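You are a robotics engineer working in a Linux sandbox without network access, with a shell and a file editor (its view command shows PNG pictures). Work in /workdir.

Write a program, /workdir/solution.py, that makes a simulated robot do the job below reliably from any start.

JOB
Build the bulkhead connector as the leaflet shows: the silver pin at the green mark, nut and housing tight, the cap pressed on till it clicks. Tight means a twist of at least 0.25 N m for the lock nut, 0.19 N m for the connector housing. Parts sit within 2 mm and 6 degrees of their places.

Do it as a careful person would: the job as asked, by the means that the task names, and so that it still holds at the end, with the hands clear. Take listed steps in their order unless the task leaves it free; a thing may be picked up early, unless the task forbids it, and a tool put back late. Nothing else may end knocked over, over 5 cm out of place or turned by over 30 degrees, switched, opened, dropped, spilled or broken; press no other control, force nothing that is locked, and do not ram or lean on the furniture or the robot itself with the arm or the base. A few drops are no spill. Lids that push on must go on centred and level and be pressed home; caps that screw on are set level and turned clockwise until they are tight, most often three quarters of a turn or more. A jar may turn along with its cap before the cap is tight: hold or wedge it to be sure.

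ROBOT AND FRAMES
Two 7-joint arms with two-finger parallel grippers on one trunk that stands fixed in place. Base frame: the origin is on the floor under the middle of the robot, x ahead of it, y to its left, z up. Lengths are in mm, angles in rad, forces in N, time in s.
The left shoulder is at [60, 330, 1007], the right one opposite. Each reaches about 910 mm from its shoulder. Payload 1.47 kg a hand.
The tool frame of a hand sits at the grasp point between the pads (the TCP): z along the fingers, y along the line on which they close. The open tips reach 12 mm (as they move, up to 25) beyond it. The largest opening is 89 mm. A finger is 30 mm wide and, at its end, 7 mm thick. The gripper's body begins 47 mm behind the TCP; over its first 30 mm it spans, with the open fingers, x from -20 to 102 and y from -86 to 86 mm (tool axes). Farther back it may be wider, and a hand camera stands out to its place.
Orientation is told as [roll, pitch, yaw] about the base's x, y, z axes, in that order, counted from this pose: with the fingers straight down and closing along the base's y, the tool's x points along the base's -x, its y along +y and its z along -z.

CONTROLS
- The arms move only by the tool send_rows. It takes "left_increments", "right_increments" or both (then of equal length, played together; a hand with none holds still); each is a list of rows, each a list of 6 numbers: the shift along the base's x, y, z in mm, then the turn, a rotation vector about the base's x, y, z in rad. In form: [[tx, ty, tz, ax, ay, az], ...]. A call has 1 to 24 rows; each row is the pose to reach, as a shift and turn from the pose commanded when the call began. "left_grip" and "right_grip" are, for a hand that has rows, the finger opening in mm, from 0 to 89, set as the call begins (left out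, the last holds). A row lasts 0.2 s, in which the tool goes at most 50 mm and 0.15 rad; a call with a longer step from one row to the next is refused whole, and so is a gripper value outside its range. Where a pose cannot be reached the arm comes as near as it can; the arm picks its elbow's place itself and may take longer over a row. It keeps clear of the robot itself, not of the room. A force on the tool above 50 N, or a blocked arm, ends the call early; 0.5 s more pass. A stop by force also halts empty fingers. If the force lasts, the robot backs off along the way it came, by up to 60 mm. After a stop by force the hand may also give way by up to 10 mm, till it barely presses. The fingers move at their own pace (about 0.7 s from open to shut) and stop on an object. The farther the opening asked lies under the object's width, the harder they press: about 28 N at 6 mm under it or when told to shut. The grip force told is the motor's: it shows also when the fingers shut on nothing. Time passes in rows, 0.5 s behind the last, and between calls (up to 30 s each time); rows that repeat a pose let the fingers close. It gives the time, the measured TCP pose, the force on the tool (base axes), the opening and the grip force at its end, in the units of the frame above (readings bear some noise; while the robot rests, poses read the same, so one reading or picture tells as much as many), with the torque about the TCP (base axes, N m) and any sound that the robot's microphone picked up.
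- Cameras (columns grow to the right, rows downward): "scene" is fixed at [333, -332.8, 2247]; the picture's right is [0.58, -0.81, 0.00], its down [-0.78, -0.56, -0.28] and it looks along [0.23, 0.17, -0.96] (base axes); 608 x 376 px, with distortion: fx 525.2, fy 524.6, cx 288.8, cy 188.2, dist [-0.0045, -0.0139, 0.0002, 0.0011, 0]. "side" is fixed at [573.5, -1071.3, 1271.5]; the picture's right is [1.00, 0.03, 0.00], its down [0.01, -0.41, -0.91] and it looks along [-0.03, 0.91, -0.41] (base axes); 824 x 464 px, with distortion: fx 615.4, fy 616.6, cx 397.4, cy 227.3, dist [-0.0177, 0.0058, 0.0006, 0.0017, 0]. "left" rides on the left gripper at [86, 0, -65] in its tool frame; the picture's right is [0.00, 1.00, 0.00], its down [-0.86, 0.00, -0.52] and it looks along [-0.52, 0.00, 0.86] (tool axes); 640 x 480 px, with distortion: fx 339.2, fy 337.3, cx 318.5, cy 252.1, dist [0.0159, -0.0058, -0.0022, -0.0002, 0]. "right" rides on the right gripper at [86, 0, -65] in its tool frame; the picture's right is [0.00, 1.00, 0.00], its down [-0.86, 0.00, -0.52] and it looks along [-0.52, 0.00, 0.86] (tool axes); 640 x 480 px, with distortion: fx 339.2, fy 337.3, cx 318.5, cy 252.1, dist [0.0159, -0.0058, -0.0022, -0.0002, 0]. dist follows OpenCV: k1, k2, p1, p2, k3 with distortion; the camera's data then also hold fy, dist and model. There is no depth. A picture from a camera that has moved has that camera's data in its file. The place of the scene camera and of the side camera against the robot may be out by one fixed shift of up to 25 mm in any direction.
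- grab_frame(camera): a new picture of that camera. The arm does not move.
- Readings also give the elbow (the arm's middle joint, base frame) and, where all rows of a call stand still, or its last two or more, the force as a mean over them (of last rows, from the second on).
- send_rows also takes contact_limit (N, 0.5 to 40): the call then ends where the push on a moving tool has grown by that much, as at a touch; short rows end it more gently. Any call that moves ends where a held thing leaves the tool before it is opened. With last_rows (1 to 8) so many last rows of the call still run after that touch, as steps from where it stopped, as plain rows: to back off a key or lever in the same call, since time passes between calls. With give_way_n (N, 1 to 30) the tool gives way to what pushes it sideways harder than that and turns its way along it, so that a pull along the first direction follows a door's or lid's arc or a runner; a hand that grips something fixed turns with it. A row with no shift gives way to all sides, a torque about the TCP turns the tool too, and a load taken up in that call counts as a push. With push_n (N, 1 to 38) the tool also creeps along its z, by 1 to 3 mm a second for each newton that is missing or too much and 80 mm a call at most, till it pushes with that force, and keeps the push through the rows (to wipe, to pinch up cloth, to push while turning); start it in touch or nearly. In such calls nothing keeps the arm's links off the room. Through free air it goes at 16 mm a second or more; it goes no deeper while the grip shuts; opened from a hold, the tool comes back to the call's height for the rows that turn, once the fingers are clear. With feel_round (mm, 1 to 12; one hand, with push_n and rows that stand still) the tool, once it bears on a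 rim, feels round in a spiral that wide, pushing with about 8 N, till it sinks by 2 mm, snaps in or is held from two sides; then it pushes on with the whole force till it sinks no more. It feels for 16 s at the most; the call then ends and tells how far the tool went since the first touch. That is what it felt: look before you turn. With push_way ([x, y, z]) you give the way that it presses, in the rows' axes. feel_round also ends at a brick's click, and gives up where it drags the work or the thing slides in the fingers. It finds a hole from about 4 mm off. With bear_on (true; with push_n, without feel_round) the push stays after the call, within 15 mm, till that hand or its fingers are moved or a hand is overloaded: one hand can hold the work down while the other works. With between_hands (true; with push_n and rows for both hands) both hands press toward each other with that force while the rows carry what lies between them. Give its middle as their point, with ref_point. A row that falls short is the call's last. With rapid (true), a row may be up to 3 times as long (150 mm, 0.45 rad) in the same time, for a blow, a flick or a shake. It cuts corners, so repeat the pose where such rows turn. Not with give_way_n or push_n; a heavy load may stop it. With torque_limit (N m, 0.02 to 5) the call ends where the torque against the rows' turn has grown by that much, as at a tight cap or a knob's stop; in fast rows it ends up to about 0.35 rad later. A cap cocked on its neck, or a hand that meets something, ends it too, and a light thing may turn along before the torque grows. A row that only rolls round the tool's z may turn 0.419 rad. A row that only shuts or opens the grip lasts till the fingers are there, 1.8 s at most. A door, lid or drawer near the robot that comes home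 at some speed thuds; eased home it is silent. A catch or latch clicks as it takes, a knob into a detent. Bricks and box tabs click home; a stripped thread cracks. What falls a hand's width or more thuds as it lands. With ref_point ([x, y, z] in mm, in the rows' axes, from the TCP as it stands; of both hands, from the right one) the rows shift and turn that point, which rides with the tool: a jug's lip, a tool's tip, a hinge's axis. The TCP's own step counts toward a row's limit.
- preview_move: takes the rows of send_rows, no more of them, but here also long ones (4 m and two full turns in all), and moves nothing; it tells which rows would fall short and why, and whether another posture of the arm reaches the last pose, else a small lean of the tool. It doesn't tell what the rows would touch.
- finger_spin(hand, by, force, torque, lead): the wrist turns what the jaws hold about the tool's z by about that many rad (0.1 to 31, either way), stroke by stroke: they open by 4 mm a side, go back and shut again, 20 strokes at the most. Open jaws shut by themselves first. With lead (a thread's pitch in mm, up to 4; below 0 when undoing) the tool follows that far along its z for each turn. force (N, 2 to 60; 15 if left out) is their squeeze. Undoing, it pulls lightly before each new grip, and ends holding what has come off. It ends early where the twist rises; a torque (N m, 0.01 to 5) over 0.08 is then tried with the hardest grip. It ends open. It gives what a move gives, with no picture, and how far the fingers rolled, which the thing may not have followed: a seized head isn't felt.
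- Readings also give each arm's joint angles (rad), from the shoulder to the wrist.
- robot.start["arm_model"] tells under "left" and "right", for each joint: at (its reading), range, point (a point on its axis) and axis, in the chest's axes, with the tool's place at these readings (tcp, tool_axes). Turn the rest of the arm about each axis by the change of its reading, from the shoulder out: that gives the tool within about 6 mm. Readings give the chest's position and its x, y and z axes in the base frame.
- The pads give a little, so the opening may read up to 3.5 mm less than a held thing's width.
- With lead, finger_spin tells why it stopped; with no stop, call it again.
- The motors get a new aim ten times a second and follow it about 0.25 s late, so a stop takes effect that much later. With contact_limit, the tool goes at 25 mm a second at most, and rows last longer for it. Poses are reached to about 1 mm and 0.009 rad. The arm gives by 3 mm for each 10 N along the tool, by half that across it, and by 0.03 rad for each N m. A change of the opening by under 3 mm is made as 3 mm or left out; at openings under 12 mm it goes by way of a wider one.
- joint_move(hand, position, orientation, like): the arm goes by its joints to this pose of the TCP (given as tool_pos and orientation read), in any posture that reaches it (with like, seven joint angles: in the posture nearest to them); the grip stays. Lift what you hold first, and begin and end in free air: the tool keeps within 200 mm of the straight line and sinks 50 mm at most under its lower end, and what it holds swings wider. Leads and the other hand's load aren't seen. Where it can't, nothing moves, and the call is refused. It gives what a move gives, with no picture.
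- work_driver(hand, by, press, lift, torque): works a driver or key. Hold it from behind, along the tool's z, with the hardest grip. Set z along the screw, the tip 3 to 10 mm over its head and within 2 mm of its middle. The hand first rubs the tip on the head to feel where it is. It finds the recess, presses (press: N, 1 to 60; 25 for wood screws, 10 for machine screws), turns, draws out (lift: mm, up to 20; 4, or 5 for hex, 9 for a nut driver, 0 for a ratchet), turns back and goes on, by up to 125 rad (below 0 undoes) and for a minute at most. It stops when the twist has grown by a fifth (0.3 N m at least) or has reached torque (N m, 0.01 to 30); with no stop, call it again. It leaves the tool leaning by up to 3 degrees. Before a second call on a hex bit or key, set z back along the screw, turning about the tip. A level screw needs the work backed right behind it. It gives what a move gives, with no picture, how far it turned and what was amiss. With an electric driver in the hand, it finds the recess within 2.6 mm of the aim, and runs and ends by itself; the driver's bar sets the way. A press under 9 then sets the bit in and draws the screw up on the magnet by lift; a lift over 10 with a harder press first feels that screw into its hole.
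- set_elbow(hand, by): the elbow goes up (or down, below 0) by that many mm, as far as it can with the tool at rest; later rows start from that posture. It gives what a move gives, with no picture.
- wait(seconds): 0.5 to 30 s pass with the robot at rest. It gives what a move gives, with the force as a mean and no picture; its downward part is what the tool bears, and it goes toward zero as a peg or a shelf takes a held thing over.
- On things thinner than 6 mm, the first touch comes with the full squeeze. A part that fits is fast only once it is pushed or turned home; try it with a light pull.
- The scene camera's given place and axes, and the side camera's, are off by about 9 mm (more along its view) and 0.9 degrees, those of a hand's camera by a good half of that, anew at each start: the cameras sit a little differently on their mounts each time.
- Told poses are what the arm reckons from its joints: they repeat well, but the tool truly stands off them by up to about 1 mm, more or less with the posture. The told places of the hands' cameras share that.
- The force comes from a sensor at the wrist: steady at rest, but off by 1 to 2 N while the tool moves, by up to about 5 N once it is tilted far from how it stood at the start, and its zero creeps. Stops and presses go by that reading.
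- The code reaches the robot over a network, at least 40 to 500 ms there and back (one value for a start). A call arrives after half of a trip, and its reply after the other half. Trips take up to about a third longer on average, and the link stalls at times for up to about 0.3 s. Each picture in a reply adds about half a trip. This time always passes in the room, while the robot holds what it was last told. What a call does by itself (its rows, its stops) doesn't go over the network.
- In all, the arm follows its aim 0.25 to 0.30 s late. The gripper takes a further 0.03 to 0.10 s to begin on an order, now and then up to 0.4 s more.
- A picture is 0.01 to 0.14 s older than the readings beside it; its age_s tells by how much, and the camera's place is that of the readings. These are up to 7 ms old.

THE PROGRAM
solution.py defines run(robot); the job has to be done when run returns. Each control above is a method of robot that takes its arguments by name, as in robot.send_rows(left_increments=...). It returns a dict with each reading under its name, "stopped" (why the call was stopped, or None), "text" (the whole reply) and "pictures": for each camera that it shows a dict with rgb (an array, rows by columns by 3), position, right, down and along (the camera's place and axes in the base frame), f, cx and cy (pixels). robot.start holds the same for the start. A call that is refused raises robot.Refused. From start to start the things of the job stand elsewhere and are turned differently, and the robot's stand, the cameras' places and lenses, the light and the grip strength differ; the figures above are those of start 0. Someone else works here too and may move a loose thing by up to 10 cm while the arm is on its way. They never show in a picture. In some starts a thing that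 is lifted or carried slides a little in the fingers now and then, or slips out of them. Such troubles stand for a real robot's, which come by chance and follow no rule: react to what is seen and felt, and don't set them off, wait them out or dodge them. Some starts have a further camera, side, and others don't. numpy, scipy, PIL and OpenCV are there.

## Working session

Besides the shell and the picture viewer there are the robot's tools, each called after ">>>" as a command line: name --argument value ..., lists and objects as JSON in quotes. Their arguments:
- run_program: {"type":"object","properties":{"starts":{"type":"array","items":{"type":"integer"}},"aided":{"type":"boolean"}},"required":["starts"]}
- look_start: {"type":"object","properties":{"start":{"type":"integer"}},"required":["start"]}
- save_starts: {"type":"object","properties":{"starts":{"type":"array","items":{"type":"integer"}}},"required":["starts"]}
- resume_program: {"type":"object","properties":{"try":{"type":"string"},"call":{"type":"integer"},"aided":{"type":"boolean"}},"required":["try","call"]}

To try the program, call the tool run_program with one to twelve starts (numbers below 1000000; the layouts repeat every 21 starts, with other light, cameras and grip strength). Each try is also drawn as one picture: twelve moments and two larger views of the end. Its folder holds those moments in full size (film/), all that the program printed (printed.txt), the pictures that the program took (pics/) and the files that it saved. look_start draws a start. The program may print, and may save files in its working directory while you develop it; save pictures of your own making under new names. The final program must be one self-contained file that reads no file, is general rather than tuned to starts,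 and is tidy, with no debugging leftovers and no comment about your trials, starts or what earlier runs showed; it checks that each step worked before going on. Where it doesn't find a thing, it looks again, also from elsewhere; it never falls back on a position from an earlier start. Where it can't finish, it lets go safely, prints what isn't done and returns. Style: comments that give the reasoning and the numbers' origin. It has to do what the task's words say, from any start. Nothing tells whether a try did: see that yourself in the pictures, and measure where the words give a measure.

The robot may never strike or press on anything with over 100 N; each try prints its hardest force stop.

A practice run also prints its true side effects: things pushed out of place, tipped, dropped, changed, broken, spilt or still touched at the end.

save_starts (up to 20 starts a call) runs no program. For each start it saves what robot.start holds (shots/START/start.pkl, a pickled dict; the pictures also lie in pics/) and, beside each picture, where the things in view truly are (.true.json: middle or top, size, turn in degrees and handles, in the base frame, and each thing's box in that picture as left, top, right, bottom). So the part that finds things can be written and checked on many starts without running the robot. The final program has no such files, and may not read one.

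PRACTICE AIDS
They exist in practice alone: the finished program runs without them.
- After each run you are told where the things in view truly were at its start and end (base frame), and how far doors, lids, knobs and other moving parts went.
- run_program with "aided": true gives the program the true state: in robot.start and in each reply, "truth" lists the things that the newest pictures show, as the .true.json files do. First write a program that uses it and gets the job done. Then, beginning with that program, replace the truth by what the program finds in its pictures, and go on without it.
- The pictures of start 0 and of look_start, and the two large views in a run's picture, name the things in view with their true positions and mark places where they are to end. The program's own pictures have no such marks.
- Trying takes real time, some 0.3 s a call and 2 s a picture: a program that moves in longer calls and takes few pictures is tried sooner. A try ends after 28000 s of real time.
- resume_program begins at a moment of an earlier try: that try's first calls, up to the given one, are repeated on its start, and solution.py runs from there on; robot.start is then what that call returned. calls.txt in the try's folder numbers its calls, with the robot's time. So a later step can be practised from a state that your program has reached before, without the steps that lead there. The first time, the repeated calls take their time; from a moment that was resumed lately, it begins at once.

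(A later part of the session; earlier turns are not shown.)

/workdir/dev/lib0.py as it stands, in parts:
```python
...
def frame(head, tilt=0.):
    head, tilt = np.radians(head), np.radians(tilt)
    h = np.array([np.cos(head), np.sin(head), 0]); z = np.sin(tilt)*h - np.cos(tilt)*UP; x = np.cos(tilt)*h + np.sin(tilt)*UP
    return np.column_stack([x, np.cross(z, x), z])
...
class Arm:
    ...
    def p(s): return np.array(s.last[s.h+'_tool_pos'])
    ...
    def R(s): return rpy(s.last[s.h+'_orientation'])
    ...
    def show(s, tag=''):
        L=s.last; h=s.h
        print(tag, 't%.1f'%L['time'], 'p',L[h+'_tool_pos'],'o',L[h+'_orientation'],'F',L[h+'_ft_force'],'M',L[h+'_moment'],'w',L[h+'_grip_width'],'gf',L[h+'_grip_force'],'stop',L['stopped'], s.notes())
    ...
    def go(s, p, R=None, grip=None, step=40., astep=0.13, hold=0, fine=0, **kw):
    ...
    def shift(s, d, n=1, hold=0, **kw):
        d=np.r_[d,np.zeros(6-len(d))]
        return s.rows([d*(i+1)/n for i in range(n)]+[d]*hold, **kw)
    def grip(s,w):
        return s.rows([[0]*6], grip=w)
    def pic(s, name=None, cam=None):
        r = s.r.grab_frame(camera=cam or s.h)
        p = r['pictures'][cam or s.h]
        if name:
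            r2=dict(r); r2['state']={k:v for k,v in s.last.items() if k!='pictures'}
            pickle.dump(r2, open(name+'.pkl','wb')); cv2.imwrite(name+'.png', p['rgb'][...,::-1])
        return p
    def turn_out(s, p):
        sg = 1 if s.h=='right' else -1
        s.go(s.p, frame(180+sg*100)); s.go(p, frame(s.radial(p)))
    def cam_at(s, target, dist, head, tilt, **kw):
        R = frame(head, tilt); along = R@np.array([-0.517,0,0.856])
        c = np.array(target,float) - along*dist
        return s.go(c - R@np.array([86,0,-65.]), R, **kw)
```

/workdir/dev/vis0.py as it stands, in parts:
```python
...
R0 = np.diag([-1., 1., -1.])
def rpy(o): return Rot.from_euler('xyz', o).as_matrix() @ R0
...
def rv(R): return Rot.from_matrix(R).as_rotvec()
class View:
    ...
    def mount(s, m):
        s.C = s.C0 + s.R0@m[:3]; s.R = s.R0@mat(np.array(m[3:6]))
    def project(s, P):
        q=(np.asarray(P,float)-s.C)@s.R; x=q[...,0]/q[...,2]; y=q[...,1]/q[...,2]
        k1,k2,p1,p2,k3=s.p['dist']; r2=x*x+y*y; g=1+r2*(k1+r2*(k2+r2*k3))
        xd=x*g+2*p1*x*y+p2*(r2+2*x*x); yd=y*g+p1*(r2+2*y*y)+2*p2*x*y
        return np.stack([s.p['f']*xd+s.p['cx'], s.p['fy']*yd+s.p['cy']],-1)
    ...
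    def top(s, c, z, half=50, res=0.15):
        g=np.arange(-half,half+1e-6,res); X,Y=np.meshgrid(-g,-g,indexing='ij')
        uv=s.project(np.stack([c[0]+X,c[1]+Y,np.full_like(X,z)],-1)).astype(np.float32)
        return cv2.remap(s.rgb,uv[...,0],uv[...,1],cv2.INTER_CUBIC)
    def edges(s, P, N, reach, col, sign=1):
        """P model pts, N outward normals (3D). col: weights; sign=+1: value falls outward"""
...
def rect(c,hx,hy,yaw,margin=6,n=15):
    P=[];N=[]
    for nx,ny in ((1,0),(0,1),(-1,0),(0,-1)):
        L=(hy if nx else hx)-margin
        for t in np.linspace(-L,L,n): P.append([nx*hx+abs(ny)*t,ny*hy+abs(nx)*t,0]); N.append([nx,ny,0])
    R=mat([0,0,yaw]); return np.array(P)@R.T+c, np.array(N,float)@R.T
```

View /workdir/pics/m.png

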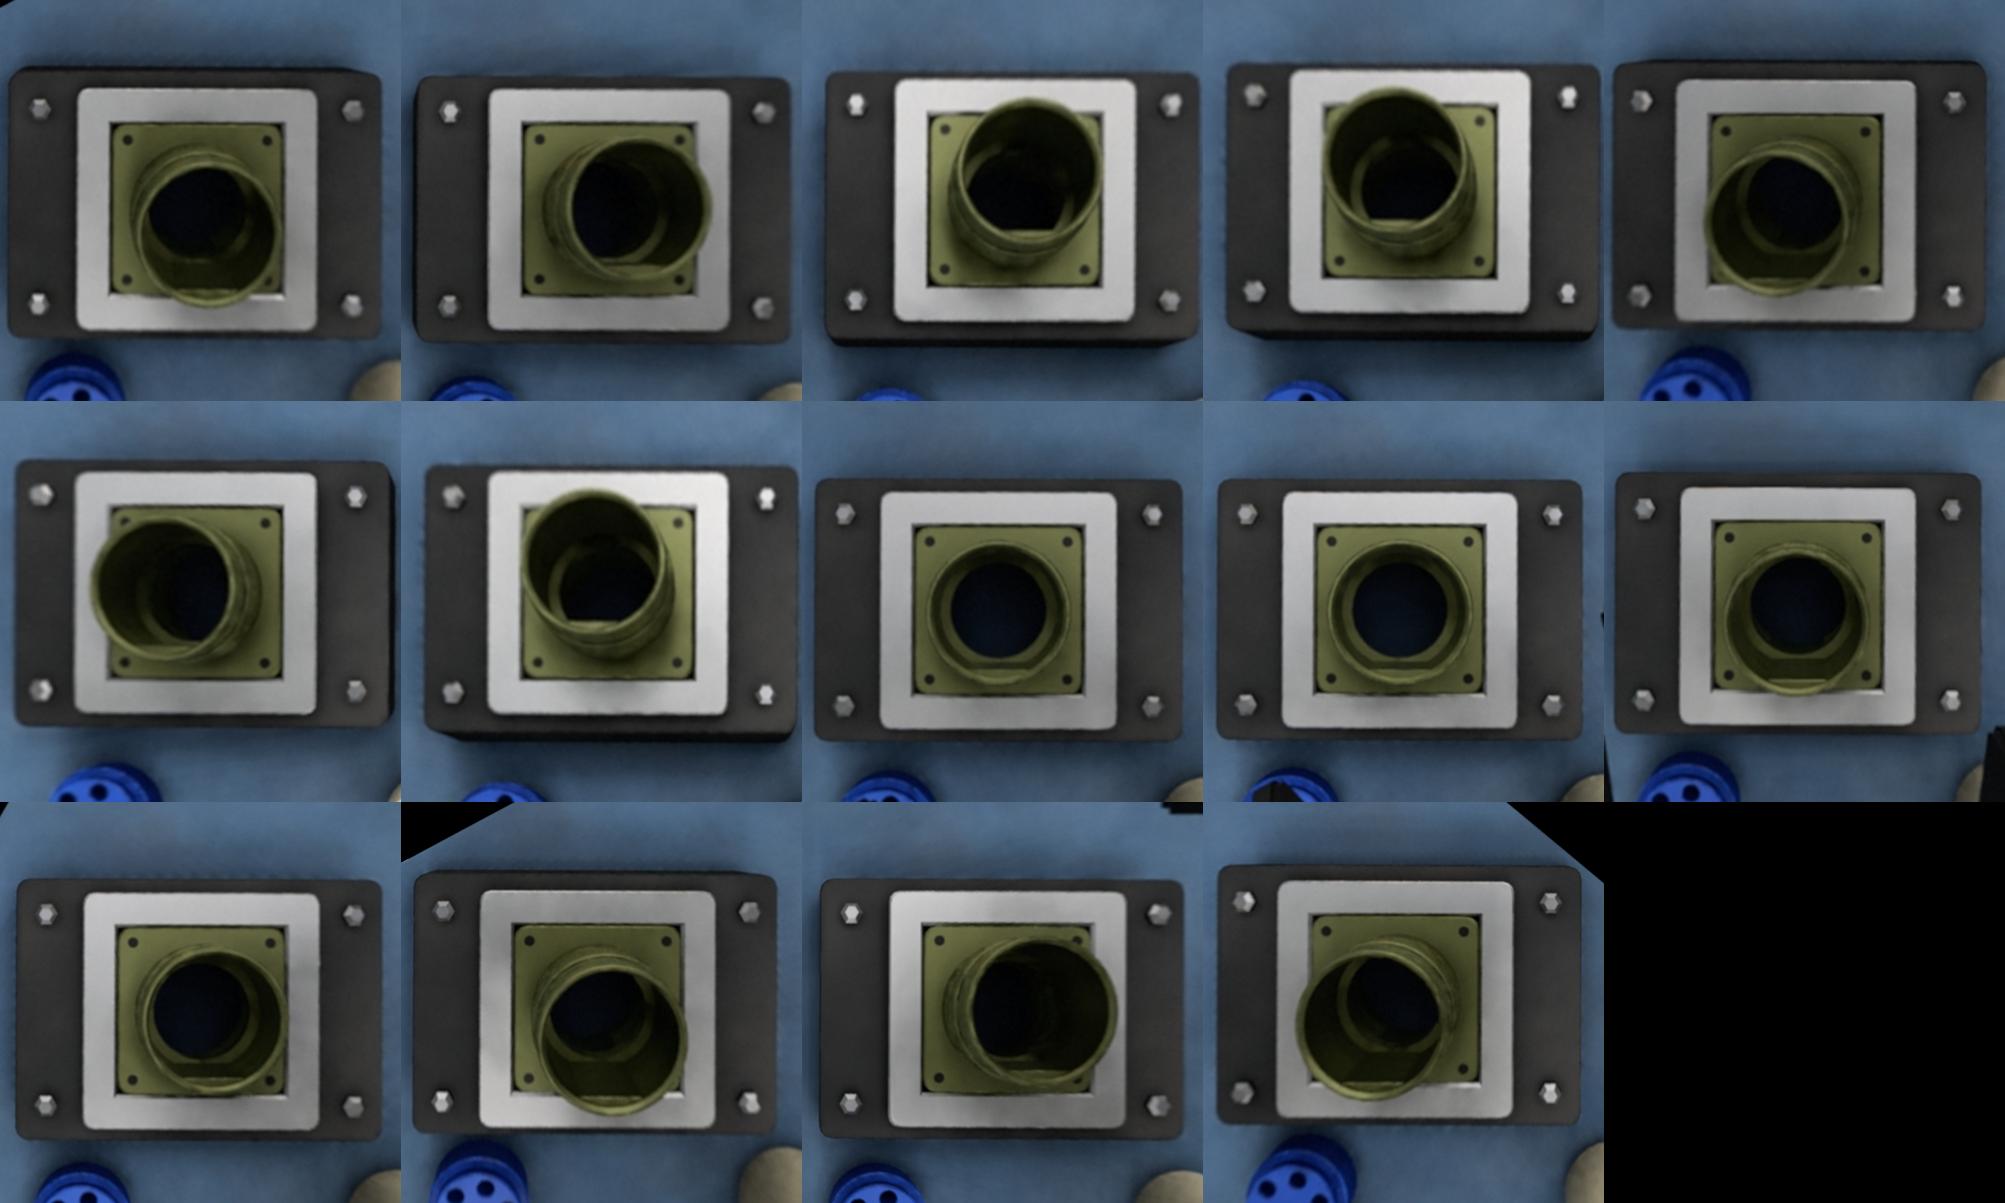

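```bash
cd /workdir; cat > dev/t1.py <<'EOF'
import sys; sys.path.insert(0,'/workdir/dev')
from vis0 import *
np.set_printoptions(precision=3,suppress=True,linewidth=170)
fs=sorted(glob.glob('runs/004_start0/*.pkl'))
Rm=np.array([[0,-.856,-.517],[1,0,0],[0,-.517,.856]])
for f in fs:
    v=View(f)
    st=v.r['state']; R=v.R0@Rm.T; Rt=rpy(st[v.name+'_orientation'])
    print(f[-12:], v.C0-R@[86,0,-65]-st[v.name+'_tool_pos'], rv(R@Rt.T)*1000, v.p['age_s'])
print(v.r['text'], v.r['taken'])
EOF
python3 dev/t1.py
```

```text
0/fing20.pkl [ 0.653 -1.018 -0.67 ] [-0.259 -0.836  1.405] 0.02
0/fing40.pkl [ 0.653 -0.918 -0.67 ] [-0.259 -0.836  1.405] 0.026
t0/fing5.pkl [ 0.653 -1.018 -0.67 ] [-0.259 -0.836  1.405] 0.047
0/fing60.pkl [ 0.653 -0.927 -0.67 ] [-0.301 -0.837  1.481] 0.042
0/fing89.pkl [ 0.653 -1.018 -0.77 ] [-0.259 -0.836  1.405] 0.025
0/lmisc0.pkl [ 0.592  0.624 -2.076] [-0.663 -0.93   0.024] 0.05
0/lmisc1.pkl [ 0.682  0.749 -1.771] [-0.733 -0.986  1.957] 0.042
0/lmisc2.pkl [ 0.622  0.16  -1.48 ] [-0.659 -0.698 -0.115] 0.044
0/lmisc3.pkl [ 0.382  0.155 -1.678] [-0.721 -0.259 -0.254] 0.023
0/lmisc4.pkl [ 0.382  0.153 -1.676] [-0.747 -0.259 -0.25 ] 0.035
0/lmisc5.pkl [ 0.382  0.153 -1.676] [-0.747 -0.259 -0.25 ] 0.047
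rt0/low0.pkl [ 0.77  -0.716 -0.412] [0.901 0.129 1.54 ] 0.028
rt0/low1.pkl [ 0.283 -1.054 -0.597] [-0.071  0.566  0.241] 0.019
rt0/low2.pkl [ 0.646 -0.913 -0.749] [-0.854  0.776  0.616] 0.042
t0/misc0.pkl [ 0.939 -1.005 -0.366] [-0.295  0.551  1.493] 0.038
t0/misc1.pkl [ 0.665 -0.995 -0.311] [-0.691 -0.032  1.449] 0.028
t0/misc2.pkl [ 0.475 -0.535 -0.467] [-0.08   0.031  0.341] 0.049
t0/misc3.pkl [ 0.806 -0.934 -0.411] [-0.176 -0.473  0.856] 0.038
t0/misc4.pkl [ 0.656 -0.93  -0.422] [0.68  0.072 1.681] 0.035
t0/pins0.pkl [ 0.834 -0.8   -0.387] [-0.09   0.263  0.528] 0.034
t0/pins1.pkl [ 0.492 -0.773 -0.477] [-1.482 -0.454  0.035] 0.04
t0/pins2.pkl [ 0.401 -0.778 -1.083] [-0.131  0.646  1.848] 0.021
t0/pins3.pkl [ 0.58  -0.505 -0.633] [-0.398 -0.242  0.236] 0.036
0/roll00.pkl [ 0.687 -0.277 -1.   ] [ 1.087 -0.361  1.378] 0.033
0/roll01.pkl [ 0.562 -0.791 -0.628] [-0.01   0.02   1.071] 0.033
0/roll02.pkl [ 0.063 -0.544 -0.681] [-0.946 -0.271  0.746] 0.042
0/roll03.pkl [-0.125 -0.769 -0.772] [-0.383 -0.214  1.663] 0.019
0/roll06.pkl [ 0.476 -0.616 -0.882] [-0.979  0.272  1.351] 0.045
0/roll07.pkl [ 0.181 -0.894 -0.671] [-0.821  0.005  0.101] 0.031
0/roll08.pkl [-0.009 -0.832 -0.747] [-0.185 -0.811 -0.125] 0.044
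0/shell0.pkl [ 0.652 -0.523 -0.402] [0.064 0.681 1.352] 0.034
0/shell1.pkl [ 0.835 -0.657 -0.488] [-0.483  0.744  0.821] 0.018
0/shell2.pkl [ 0.6   -0.939 -0.582] [-0.95  -0.365 -0.3  ] 0.048
0/shell3.pkl [ 0.516 -0.315 -0.6  ] [ 0.754 -0.012 -0.067] 0.038
0/shell4.pkl [ 0.781 -0.671 -0.776] [ 0.464 -0.741  1.765] 0.048
0/shell5.pkl [ 0.488 -0.201 -0.601] [ 0.001 -0.378  1.271] 0.038
0/shell6.pkl [ 0.753 -0.896 -0.727] [ 0.487 -0.187  0.745] 0.033
art0/up0.pkl [ 1.009 -0.5   -0.436] [0.262 0.253 1.417] 0.048
art0/up1.pkl [ 0.529 -1.236 -0.995] [-0.128 -0.622  0.383] 0.03
taken 
```

```bash
cd /workdir; cat > dev/t2.py <<'EOF'
import sys; sys.path.insert(0,'/workdir/dev')
from vis0 import *
np.set_printoptions(precision=3,suppress=True,linewidth=170)
fs=sorted(glob.glob('runs/004_start0/roll*.pkl'))+sorted(glob.glob('runs/004_start0/shell*.pkl'))
Rm=Rot.from_matrix(np.array([[0,-.856,-.517],[1,0,0],[0,-.517,.856]])).as_matrix()
def model(x):
    c=x[6:9]; 
    P1,N1=rect(c,x[10],x[10],x[9],7); P2,N2=rect(c,x[11],x[11],x[9],2,9)
    return np.r_[P1,P2],np.r_[N1,-N2]
def visible(v,P,c):
    ok=np.ones(len(P),bool)
    for z in np.linspace(764,786,6):
        q=v.C+(P-v.C)*((z-v.C[2])/(P[:,2]-v.C[2]))[:,None]
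        ok&=np.linalg.norm(q[:,:2]-c[:2],axis=1)>27
    return ok
for mode in ('cam','tool'):
    V=[View(f) for f in fs]
    if mode=='tool':
        for v in V:
            st=v.r['state']; v.C0=np.array(st['right_tool_pos'])+v.R0@Rm.T@[86,0,-65]
    x=np.r_[np.zeros(6),665,0,763,0,43,31.5]
    for it,reach in enumerate([14,8,4,2,2]):
        obs=[]
        for v in V:
            v.mount(x[:6]); P,N=model(x); e,n,ok,b=v.edges(P,N,reach,[0,0,1]); ok&=visible(v,P,x[6:9])
            if it<2: ok[60:]=False
            # inner edges: only those whose wall faces away from the camera
            ok[60:]&=(np.sum(N*(v.C-P),1)<0)[60:]
            obs.append((e,n,ok))
        def res(x):
            P,N=model(x); r=[]
            for v,(e,n,ok) in zip(V,obs):
                v.mount(x[:6]); r.append(np.sum((v.project(P)-e)*n,1)[ok])
            return np.concatenate(r+[[(x[11]-31.5)*.01]])
        s=least_squares(res,x,loss='soft_l1',f_scale=0.5,x_scale=[1]*3+[.01]*3+[1]*3+[.01,1,1]); x=s.x
        print(mode,it,x[:3],np.degrees(x[3:6]),x[6:],np.median(np.abs(s.fun)),np.std(s.fun))
    # per view position residual
    P,N=model(x)
    for f,v,(e,n,ok) in zip(fs,V,obs):
        v.mount(x[:6])
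        s=least_squares(lambda d:np.sum((v.project(P+d)-e)*n,1)[ok],np.zeros(3),loss='soft_l1',f_scale=.3)
        print('  ',f[-11:],s.x,np.std(s.fun))
    if mode=='cam': np.save('dev/mount_r0.npy',x)
EOF
python3 dev/t2.py
```

```text
cam 0 [ 2.318 -1.539 -7.4  ] [ 0.317  0.263 -0.219] [665.313  -0.247 762.689   0.001  44.024  31.5  ] 0.23000132741938528 0.40321488981492815
cam 1 [ 2.374 -1.641 -7.457] [ 0.289  0.248 -0.256] [665.326  -0.238 762.652   0.002  44.065  31.5  ] 0.2184223061106673 0.3606887701629894
cam 2 [ 2.407 -1.585 -7.441] [ 0.301  0.241 -0.271] [665.322  -0.241 762.712   0.002  44.047  32.098] 0.20445884312456988 0.3520236993543314
cam 3 [ 2.409 -1.604 -7.461] [ 0.295  0.241 -0.273] [665.324  -0.241 762.709   0.002  44.053  32.109] 0.20403215285742538 0.3502695310254322
cam 4 [ 2.409 -1.604 -7.461] [ 0.295  0.241 -0.273] [665.324  -0.241 762.708   0.002  44.053  32.109] 0.20415130373968815 0.35019758383238303
   /roll00.pkl [ 0.191 -0.024 -0.03 ] 0.26373760768231436
   /roll01.pkl [-0.035 -0.131  0.109] 0.1570941354802416
   /roll02.pkl [-0.076 -0.099  0.133] 0.22303960977163909
   /roll03.pkl [-0.174  0.061  0.067] 0.24071615064185165
   /roll06.pkl [ 0.148  0.074 -0.086] 0.22986473117569803
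   /roll07.pkl [-0.093  0.145  0.267] 0.1663397061570593
   /roll08.pkl [-0.286 -0.001 -0.111] 0.25032044308226203
   /shell0.pkl [-0.063  0.148 -0.227] 0.1537271954018124
   /shell1.pkl [ 0.026 -0.021 -0.224] 0.19208624580392242
   /shell2.pkl [-0.071 -0.233 -0.16 ] 0.2734452397705637
   /shell3.pkl [-0.038  0.069 -0.075] 0.22918229343567134
   /shell4.pkl [ 0.034 -0.205 -0.086] 0.2725257010814249
   /shell5.pkl [-0.005  0.049  0.183] 0.21449757793817736
   /shell6.pkl [0.146 0.134 0.087] 0.3720815995203084
tool 0 [ 2.237 -1.929 -7.31 ] [ 0.305  0.303 -0.262] [664.921   0.421 763.208   0.002  44.009  31.5  ] 0.2591299529187064 0.47562314970101593
tool 1 [ 2.601 -2.38  -8.014] [ 0.182  0.206 -0.309] [664.989   0.459 763.105   0.002  44.222  31.5  ] 0.24332605464121906 0.34902213763318446
tool 2 [ 2.557 -2.288 -7.903] [ 0.197  0.218 -0.353] [664.973   0.452 763.23    0.003  44.164  32.184] 0.24220280202759706 0.34865788120496943
tool 3 [ 2.56  -2.305 -7.921] [ 0.193  0.218 -0.354] [664.974   0.452 763.227   0.003  44.17   32.193] 0.24362424220665885 0.3466313749890399
tool 4 [ 2.56  -2.305 -7.921] [ 0.193  0.218 -0.354] [664.974   0.452 763.227   0.003  44.17   32.193] 0.24361373254366558 0.3465685342285979
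   /roll00.pkl [ 0.126 -0.323  0.19 ] 0.2803495468766185
   /roll01.pkl [-0.191  0.267 -0.037] 0.1546452935293806
   /roll02.pkl [-0.001 -0.052  0.091] 0.22405082068470336
   /roll03.pkl [0.048 0.061 0.122] 0.25903292795597244
   /roll06.pkl [ 0.26  -0.153  0.071] 0.22248705349757505
   /roll07.pkl [0.056 0.083 0.216] 0.15701274674254043
   /roll08.pkl [-0.18   0.061 -0.085] 0.2679537424766334
   /shell0.pkl [-0.024  0.084 -0.358] 0.1539036306084837
   /shell1.pkl [-0.094  0.051 -0.228] 0.19023088000344687
   /shell2.pkl [ 0.076 -0.047 -0.156] 0.2913725224497068
   /shell3.pkl [ 0.045 -0.003 -0.051] 0.23374063293082267
   /shell4.pkl [ 0.008 -0.092  0.019] 0.3016148262997931
   /shell5.pkl [-0.088 -0.02   0.114] 0.2174124670866112
   /shell6.pkl [0.021 0.028 0.164] 0.3570608878035711
```

```bash
cd /workdir; cat >> dev/vis0.py <<'EOF'
def grid(im, half, res, step=5, zc=None):
    im=np.ascontiguousarray(im); n=im.shape[0]
    ov=im.copy()
    for k in np.arange(-(half//step)*step,half+.1,step):
        p=int(round((k+half)/res)); c=(255,0,255) if k==0 else (0,255,255)
        cv2.line(ov,(p,0),(p,n),c,1); cv2.line(ov,(0,p),(n,p),c,1)
        if zc is not None: cv2.putText(im,'%d'%(zc-k),(2,p-2),0,.4,(255,255,0),1); cv2.putText(ov,'%d'%(zc-k),(2,p-2),0,.4,(255,255,0),1)
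    return cv2.addWeighted(im,.8,ov,.2,0)
def side(v,c,half=30,res=.1):
    d=np.array(c,float)-v.C; d[2]=0; d/=np.linalg.norm(d); r=np.cross(d,[0,0,1.])
    g=np.arange(-half,half+1e-6,res); Z,Y=np.meshgrid(-g,g,indexing='ij')
    uv=v.project(np.array(c)+Y[...,None]*r+Z[...,None]*np.array([0,0,1.])).astype(np.float32)
    return grid(cv2.remap(v.rgb,uv[...,0],uv[...,1],cv2.INTER_CUBIC),half,res,5,c[2])
def tile(ims,cols,out='/workdir/pics/m.png',gamma=1):
    H=max(i.shape[0] for i in ims); W=max(i.shape[1] for i in ims); rows=(len(ims)+cols-1)//cols
    o=np.zeros((rows*H,cols*W,3),np.uint8)
    for k,i in enumerate(ims): o[(k//cols)*H:(k//cols)*H+i.shape[0],(k%cols)*W:(k%cols)*W+i.shape[1]]=i
    if gamma!=1: o=(255*(o/255.)**gamma).astype(np.uint8)
    cv2.imwrite(out,o[...,::-1])
EOF
cat > dev/t3.py <<'EOF'
import sys; sys.path.insert(0,'/workdir/dev')
from vis0 import *
x=np.load('dev/mount_r0.npy')
def V(n):
    v=View(f'runs/004_start0/{n}.pkl'); v.mount(x[:6]); return v
c=x[6:8]
ims=[grid(V('shell1').top(c,785,30,.1),30,.1), side(V('shell5'),[*c,775]), side(V('shell6'),[*c,775]),
 grid(V('low0').top([575,-86],771,30,.1),30,.1), side(V('low1'),[575,-86,755]), grid(V('up0').top([577,45],754,30,.1),30,.1),
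 side(V('up1'),[577,45,750]), grid(V('misc0').top([805,-127],800,30,.1),30,.1), grid(V('misc4').top([763,-415],750,30,.1),30,.1)]
tile(ims,3,gamma=.7)
ims=[side(V('pins1'),[645,-185,790],50,.1),side(V('pins3'),[645,-221,790],50,.1)]
tile(ims,2,'pics/m2.png',gamma=.8)
EOF
python3 dev/t3.py
```

```text
(no output)
```

View /workdir/pics/m.png

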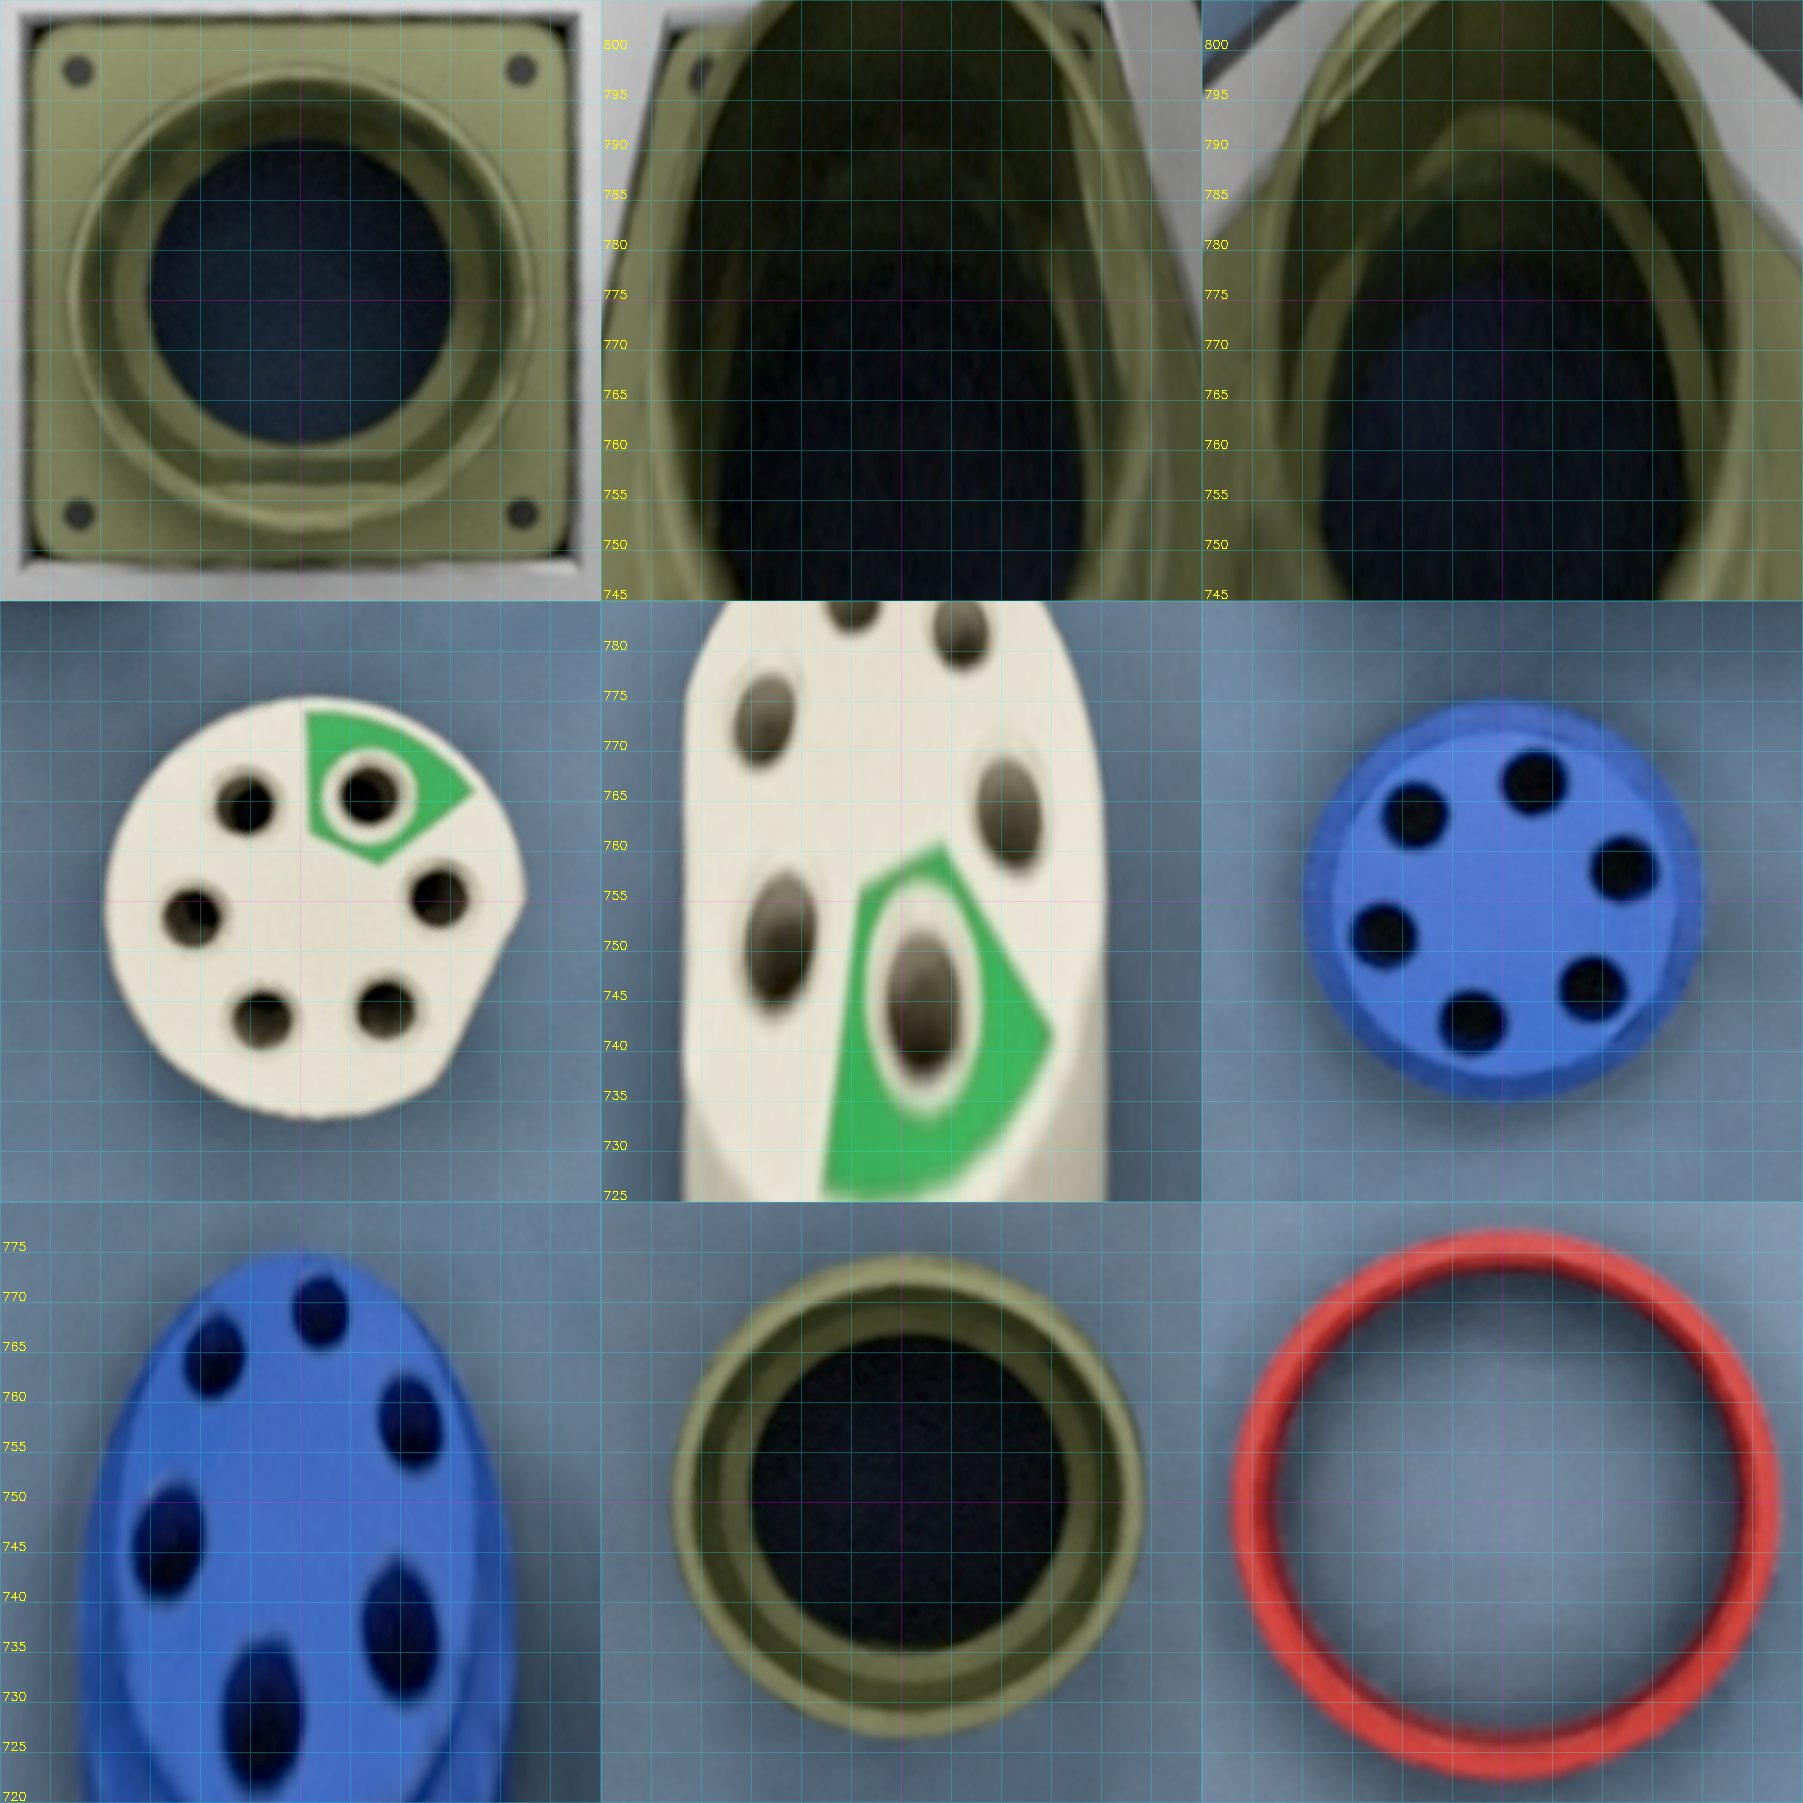

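View /workdir/pics/m2.png

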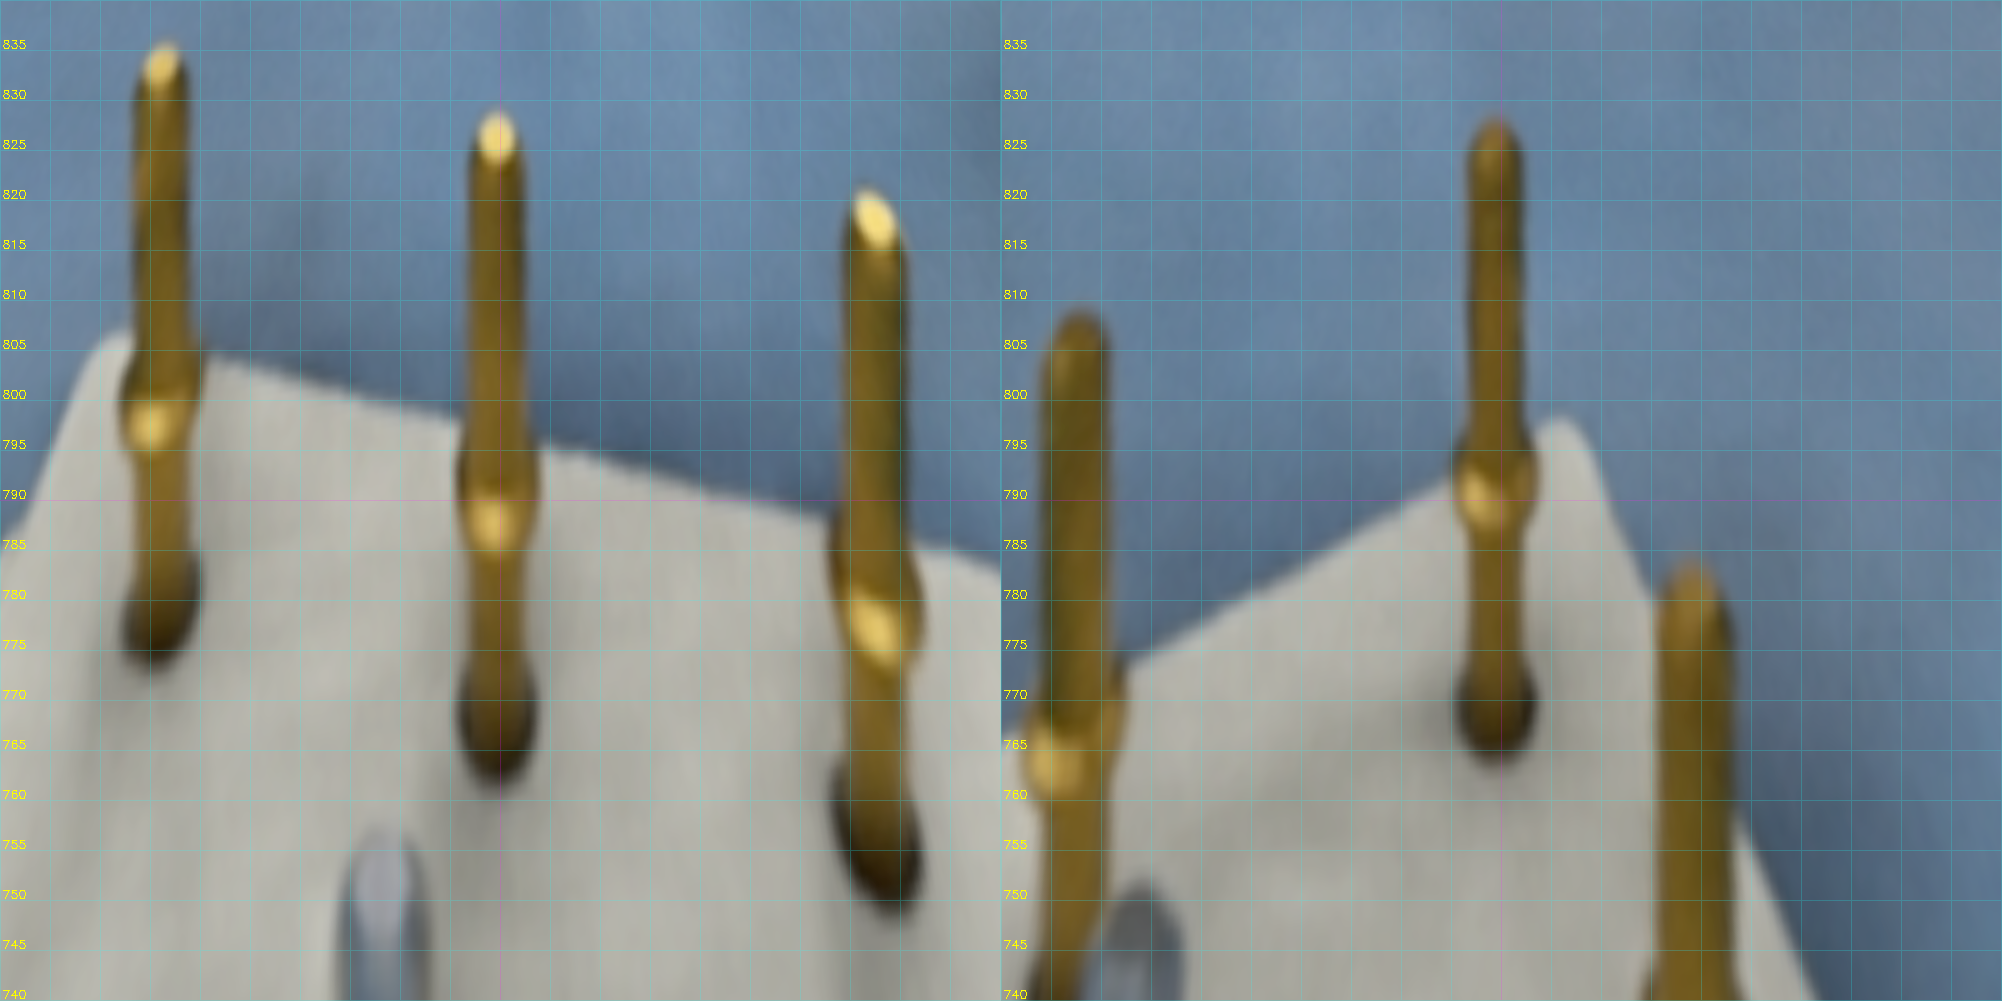

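```bash
cd /workdir; python3 - <<'EOF'
s=open('dev/lib0.py').read()
s=s.replace("sg = 1 if s.h=='right' else -1","sg = 1")
s+='''
def tip(w): return 12+np.sqrt(55**2-(w/2-8.94)**2)-42.04
def tr(a,*names):
    for t in a.last.get('truth',[]):
        if any(n in t['name'] for n in names): print('   TRUTH',t['name'],t['centre'],t['size'],'yaw',t['yaw'],'tilt',t['tilt'],t['foot_top_z'],{k:v for k,v in t.items() if k not in('name','centre','size','yaw','tilt','foot_top_z','box')})
_pic=Arm.pic
def pic2(s,name=None,*names,cam=None):
    r = s.r.grab_frame(camera=cam or s.h)
    r2=dict(r); r2['state']={k:v for k,v in s.last.items() if k!='pictures'}
    p=r['pictures'][cam or s.h]
    if name: pickle.dump(r2, open(name+'.pkl','wb')); cv2.imwrite(name+'.png', p['rgb'][...,::-1])
    class A: last=r
    tr(A,*names)
    return p
Arm.pic=pic2
'''
open('dev/lib0.py','w').write(s)
EOF
cat > dev/ex3.py <<'EOF'
def run(robot):
    L = Arm(robot,'left')
    L.turn_out([500,300,1000]); L.show()
    # finger length by touching the bench
    for w in (89,57,41,5):
        L.go([600,320,780],frame(0,0),grip=w,hold=3)
        L.shift([0,0,-35],12,contact_limit=3); L.show('touch %d tip %.1f'%(w,tip(w))); 
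        L.last=robot.wait(seconds=0.5); L.show('  rest')
    L.go([600,320,860],grip=89)
    S=[665,0,775]
    L.go([640,40,900],frame(-28,0))
    for k,(d,hd,t) in enumerate([(150,-28,30),(170,-28,0),(170,60,0),(170,-118,0),(135,-28,10)]):
        L.cam_at(S,d,hd,t,hold=2); L.pic('lshell%d'%k)
    L.go([665,170,880],frame(0,0))
    for k,(T,d,hd,t) in enumerate([([792,49,749],130,-20,30),([792,49,749],130,-20,15),([762,369,749],130,0,30),([762,369,749],125,0,0),([665,170,758],130,-15,30),([665,170,758],125,-15,0)]):
        L.cam_at(np.array(T)+[0,0,60],d,hd,t)
        L.cam_at(T,d,hd,t,hold=2); L.pic('lmisc%d'%k)
        L.go(L.p+[0,0,60])
    L.go([665,170,820],frame(0,0),grip=70)
    L.go([665,170,752.5+tip(56)],fine=1); L.show('at gasket'); L.pic('g0','gasket')
    L.grip(55); L.show('55'); L.pic('g1','gasket')
    L.go(L.p+[0,0,60],step=20); L.show('up'); L.pic('g2','gasket')
    L.go([665,0,790+tip(56)],fine=1); L.show('over'); L.pic('g3','gasket')
    L.shift([0,0,-26],13,contact_limit=3); L.show('down'); L.pic('g4','gasket')
    L.grip(70); L.show('open'); L.pic('g5','gasket')
    L.go(L.p+[0,0,60]); L.pic('g6','gasket')
    # nut
    L.go([762,369,840],frame(0,0),grip=72)
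    L.go([762,369,741.5+tip(57)],fine=1); L.show('at nut'); 
    L.grip(50); L.show('grip'); L.pic('n1','nut')
    L.go(L.p+[0,0,70],step=20); L.show('up'); L.pic('n2','nut')
    L.go([665,0,792+tip(57)],fine=1); L.show('over'); L.pic('n3','nut')
    L.shift([0,0,-26],13,contact_limit=3); L.show('down'); L.pic('n4','nut')
EOF
cat dev/lib0.py dev/ex3.py > solution.py
```

```text
(no output)
```

>>> run_program --starts '[0]' --aided true

```text
start 0: the program ran to its end; ended at 111 s after 81 calls; force stops 0; side effects: bk nut is still touched; picture: runs/005_start0/film.png
truly, at the start (base frame, mm): flange gasket middle [665.0, 170.0, 756.0], turned -90.0 degrees; lower insert middle [575.0, -86.0, 755.0], turned -26.0 degrees; earth pin middle [685.0, -185.0, 787.0], turned -90.0 degrees; contact pin middle [685.0, -221.0, 785.0], turned -90.0 degrees; contact pin middle [645.0, -149.0, 785.0], turned -90.0 degrees; contact pin middle [645.0, -185.0, 785.0], turned -90.0 degrees; contact pin middle [645.0, -221.0, 785.0], turned -90.0 degrees; contact pin middle [685.0, -149.0, 785.0], turned -90.0 degrees; seal disc middle [792.0, 49.0, 744.0], turned -162.0 degrees; upper insert middle [577.0, 45.0, 747.0], turned 46.0 degrees; coding ring middle [763.0, -415.0, 745.0], turned -46.0 degrees; lock nut middle [762.0, 369.0, 745.0], turned 20.0 degrees; connector housing middle [805.0, -127.0, 770.0], turned -54.0 degrees; dust cap middle [731.0, -304.0, 747.0], turned 42.0 degrees; connector shell middle [665.0, 0.0, 763.0], turned -90.0 degrees
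truly, at the end (base frame, mm): flange gasket middle [668.0, 175.0, 756.0], turned -79.0 degrees; lower insert middle [575.0, -86.0, 755.0], turned -26.0 degrees; earth pin middle [685.0, -185.0, 787.0], turned -90.0 degrees; contact pin middle [685.0, -221.0, 785.0], turned -90.0 degrees; contact pin middle [645.0, -149.0, 785.0], turned -90.0 degrees; contact pin middle [645.0, -185.0, 785.0], turned -90.0 degrees; contact pin middle [645.0, -221.0, 785.0], turned -90.0 degrees; contact pin middle [685.0, -149.0, 785.0], turned -90.0 degrees; seal disc middle [792.0, 49.0, 744.0], turned -162.0 degrees; upper insert middle [577.0, 45.0, 747.0], turned 46.0 degrees; coding ring middle [763.0, -415.0, 745.0], turned -46.0 degrees; lock nut middle [665.0, 1.0, 780.0], turned 20.0 degrees; connector housing middle [805.0, -127.0, 770.0], turned -54.0 degrees; dust cap middle [731.0, -304.0, 747.0], turned 42.0 degrees; connector shell middle [665.0, 1.0, 763.0], turned -90.0 degrees; connector leaflet middle [1015.0, -19.0, 873.0], turned -78.0 degrees
 o [0.002, -0.002, -3.14] F [0.0, 0.2, 0.4] M [-0.03, 0.0, -0.01] w 56.3 gf 0.7 stop None []
   TRUTH flange gasket [665.0, 170.0, 756.0] [58.0, 58.0, 4.0] yaw -90.0 tilt 0 [754.0, 758.0] {}
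up t87.6 p [664.3, 170.2, 833.8] o [0.002, -0.002, -3.14] F [0.0, 0.2, 0.0] M [-0.04, 0.01, -0.01] w 54.1 gf 0.1 stop None []
   TRUTH flange gasket [668.0, 175.0, 756.0] [58.0, 58.0, 4.0] yaw -79.0 tilt 0 [754.0, 758.0] {}
over t90.4 p [665.0, -0.3, 811.6] o [0.002, -0.002, -3.14] F [0.0, 0.3, 0.3] M [-0.04, 0.02, -0.01] w 54.1 gf 0.2 stop None []
   TRUTH flange gasket [668.0, 175.0, 756.0] [58.0, 58.0, 4.0] yaw -79.0 tilt 0 [754.0, 758.0] {}
down t93.9 p [664.9, -0.3, 786.0] o [0.002, -0.002, -3.14] F [-0.3, 0.0, 1.7] M [0.03, -0.04, 0.0] w 54.1 gf 0.3 stop None []
   TRUTH flange gasket [668.0, 175.0, 756.0] [58.0, 58.0, 4.0] yaw -79.0 tilt 0 [754.0, 758.0] {}
open t95.1 p [664.7, -0.1, 784.8] o [0.002, -0.002, -3.14] F [-0.1, 0.1, 0.3] M [0.0, -0.01, 0.0] w 70.1 gf 0.0 stop None []
   TRUTH flange gasket [668.0, 175.0, 756.0] [58.0, 58.0, 4.0] yaw -79.0 tilt 0 [754.0, 758.0] {}
   TRUTH flange gasket [668.0, 175.0, 756.0] [58.0, 58.0, 4.0] yaw -79.0 tilt 0 [754.0, 758.0] {}
at nut t101.5 p [762.7, 369.1, 763.1] o [-0.004, 0.002, 3.138] F [0.0, 0.1, 0.3] M [0.01, 0.01, 0.0] w 73.3 gf 0.1 stop None []
grip t103.1 p [762.7, 369.1, 763.2] o [-0.003, 0.002, 3.136] F [0.1, 0.0, 0.4] M [0.02, 0.02, 0.0] w 57.6 gf 27.5 stop None []
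   TRUTH lock nut [763.0, 370.0, 745.0] [57.0, 57.0, 9.0] yaw 20.0 tilt 0 [740.0, 749.0] {}
up t104.7 p [762.5, 369.2, 832.7] o [-0.004, 0.001, 3.138] F [0.1, 0.1, -0.2] M [0.0, 0.01, 0.0] w 57.6 gf 27.8 stop None []
   TRUTH lock nut [762.0, 370.0, 814.0] [57.0, 57.0, 9.0] yaw 20.0 tilt 0 [809.0, 818.0] {}
over t108.6 p [665.0, 0.2, 813.5] o [-0.004, 0.002, 3.136] F [0.1, 0.2, 0.0] M [-0.03, 0.02, 0.0] w 57.6 gf 27.3 stop None []
   TRUTH lock nut [665.0, 1.0, 795.0] [57.0, 57.0, 9.0] yaw 20.0 tilt 0 [790.0, 799.0] {}
down t111.2 p [665.0, 0.3, 799.3] o [-0.004, 0.002, 3.136] F [0.4, -0.4, 0.9] M [0.02, 0.0, -0.01] w 57.6 gf 27.7 stop stopped in row 9 (left hand): the force on the tool changed by as much as was asked; the commanded pose now lies on the row's line, as far along as the tool got ["stopped in row 9 (left hand): the force on the tool changed by as much as was asked; the commanded pose now lies on the row's line, as far along as the tool got"]
   TRUTH lock nut [665.0, 1.0, 780.0] [57.0, 57.0, 9.0] yaw 20.0 tilt 0 [776.0, 785.0] {}
```

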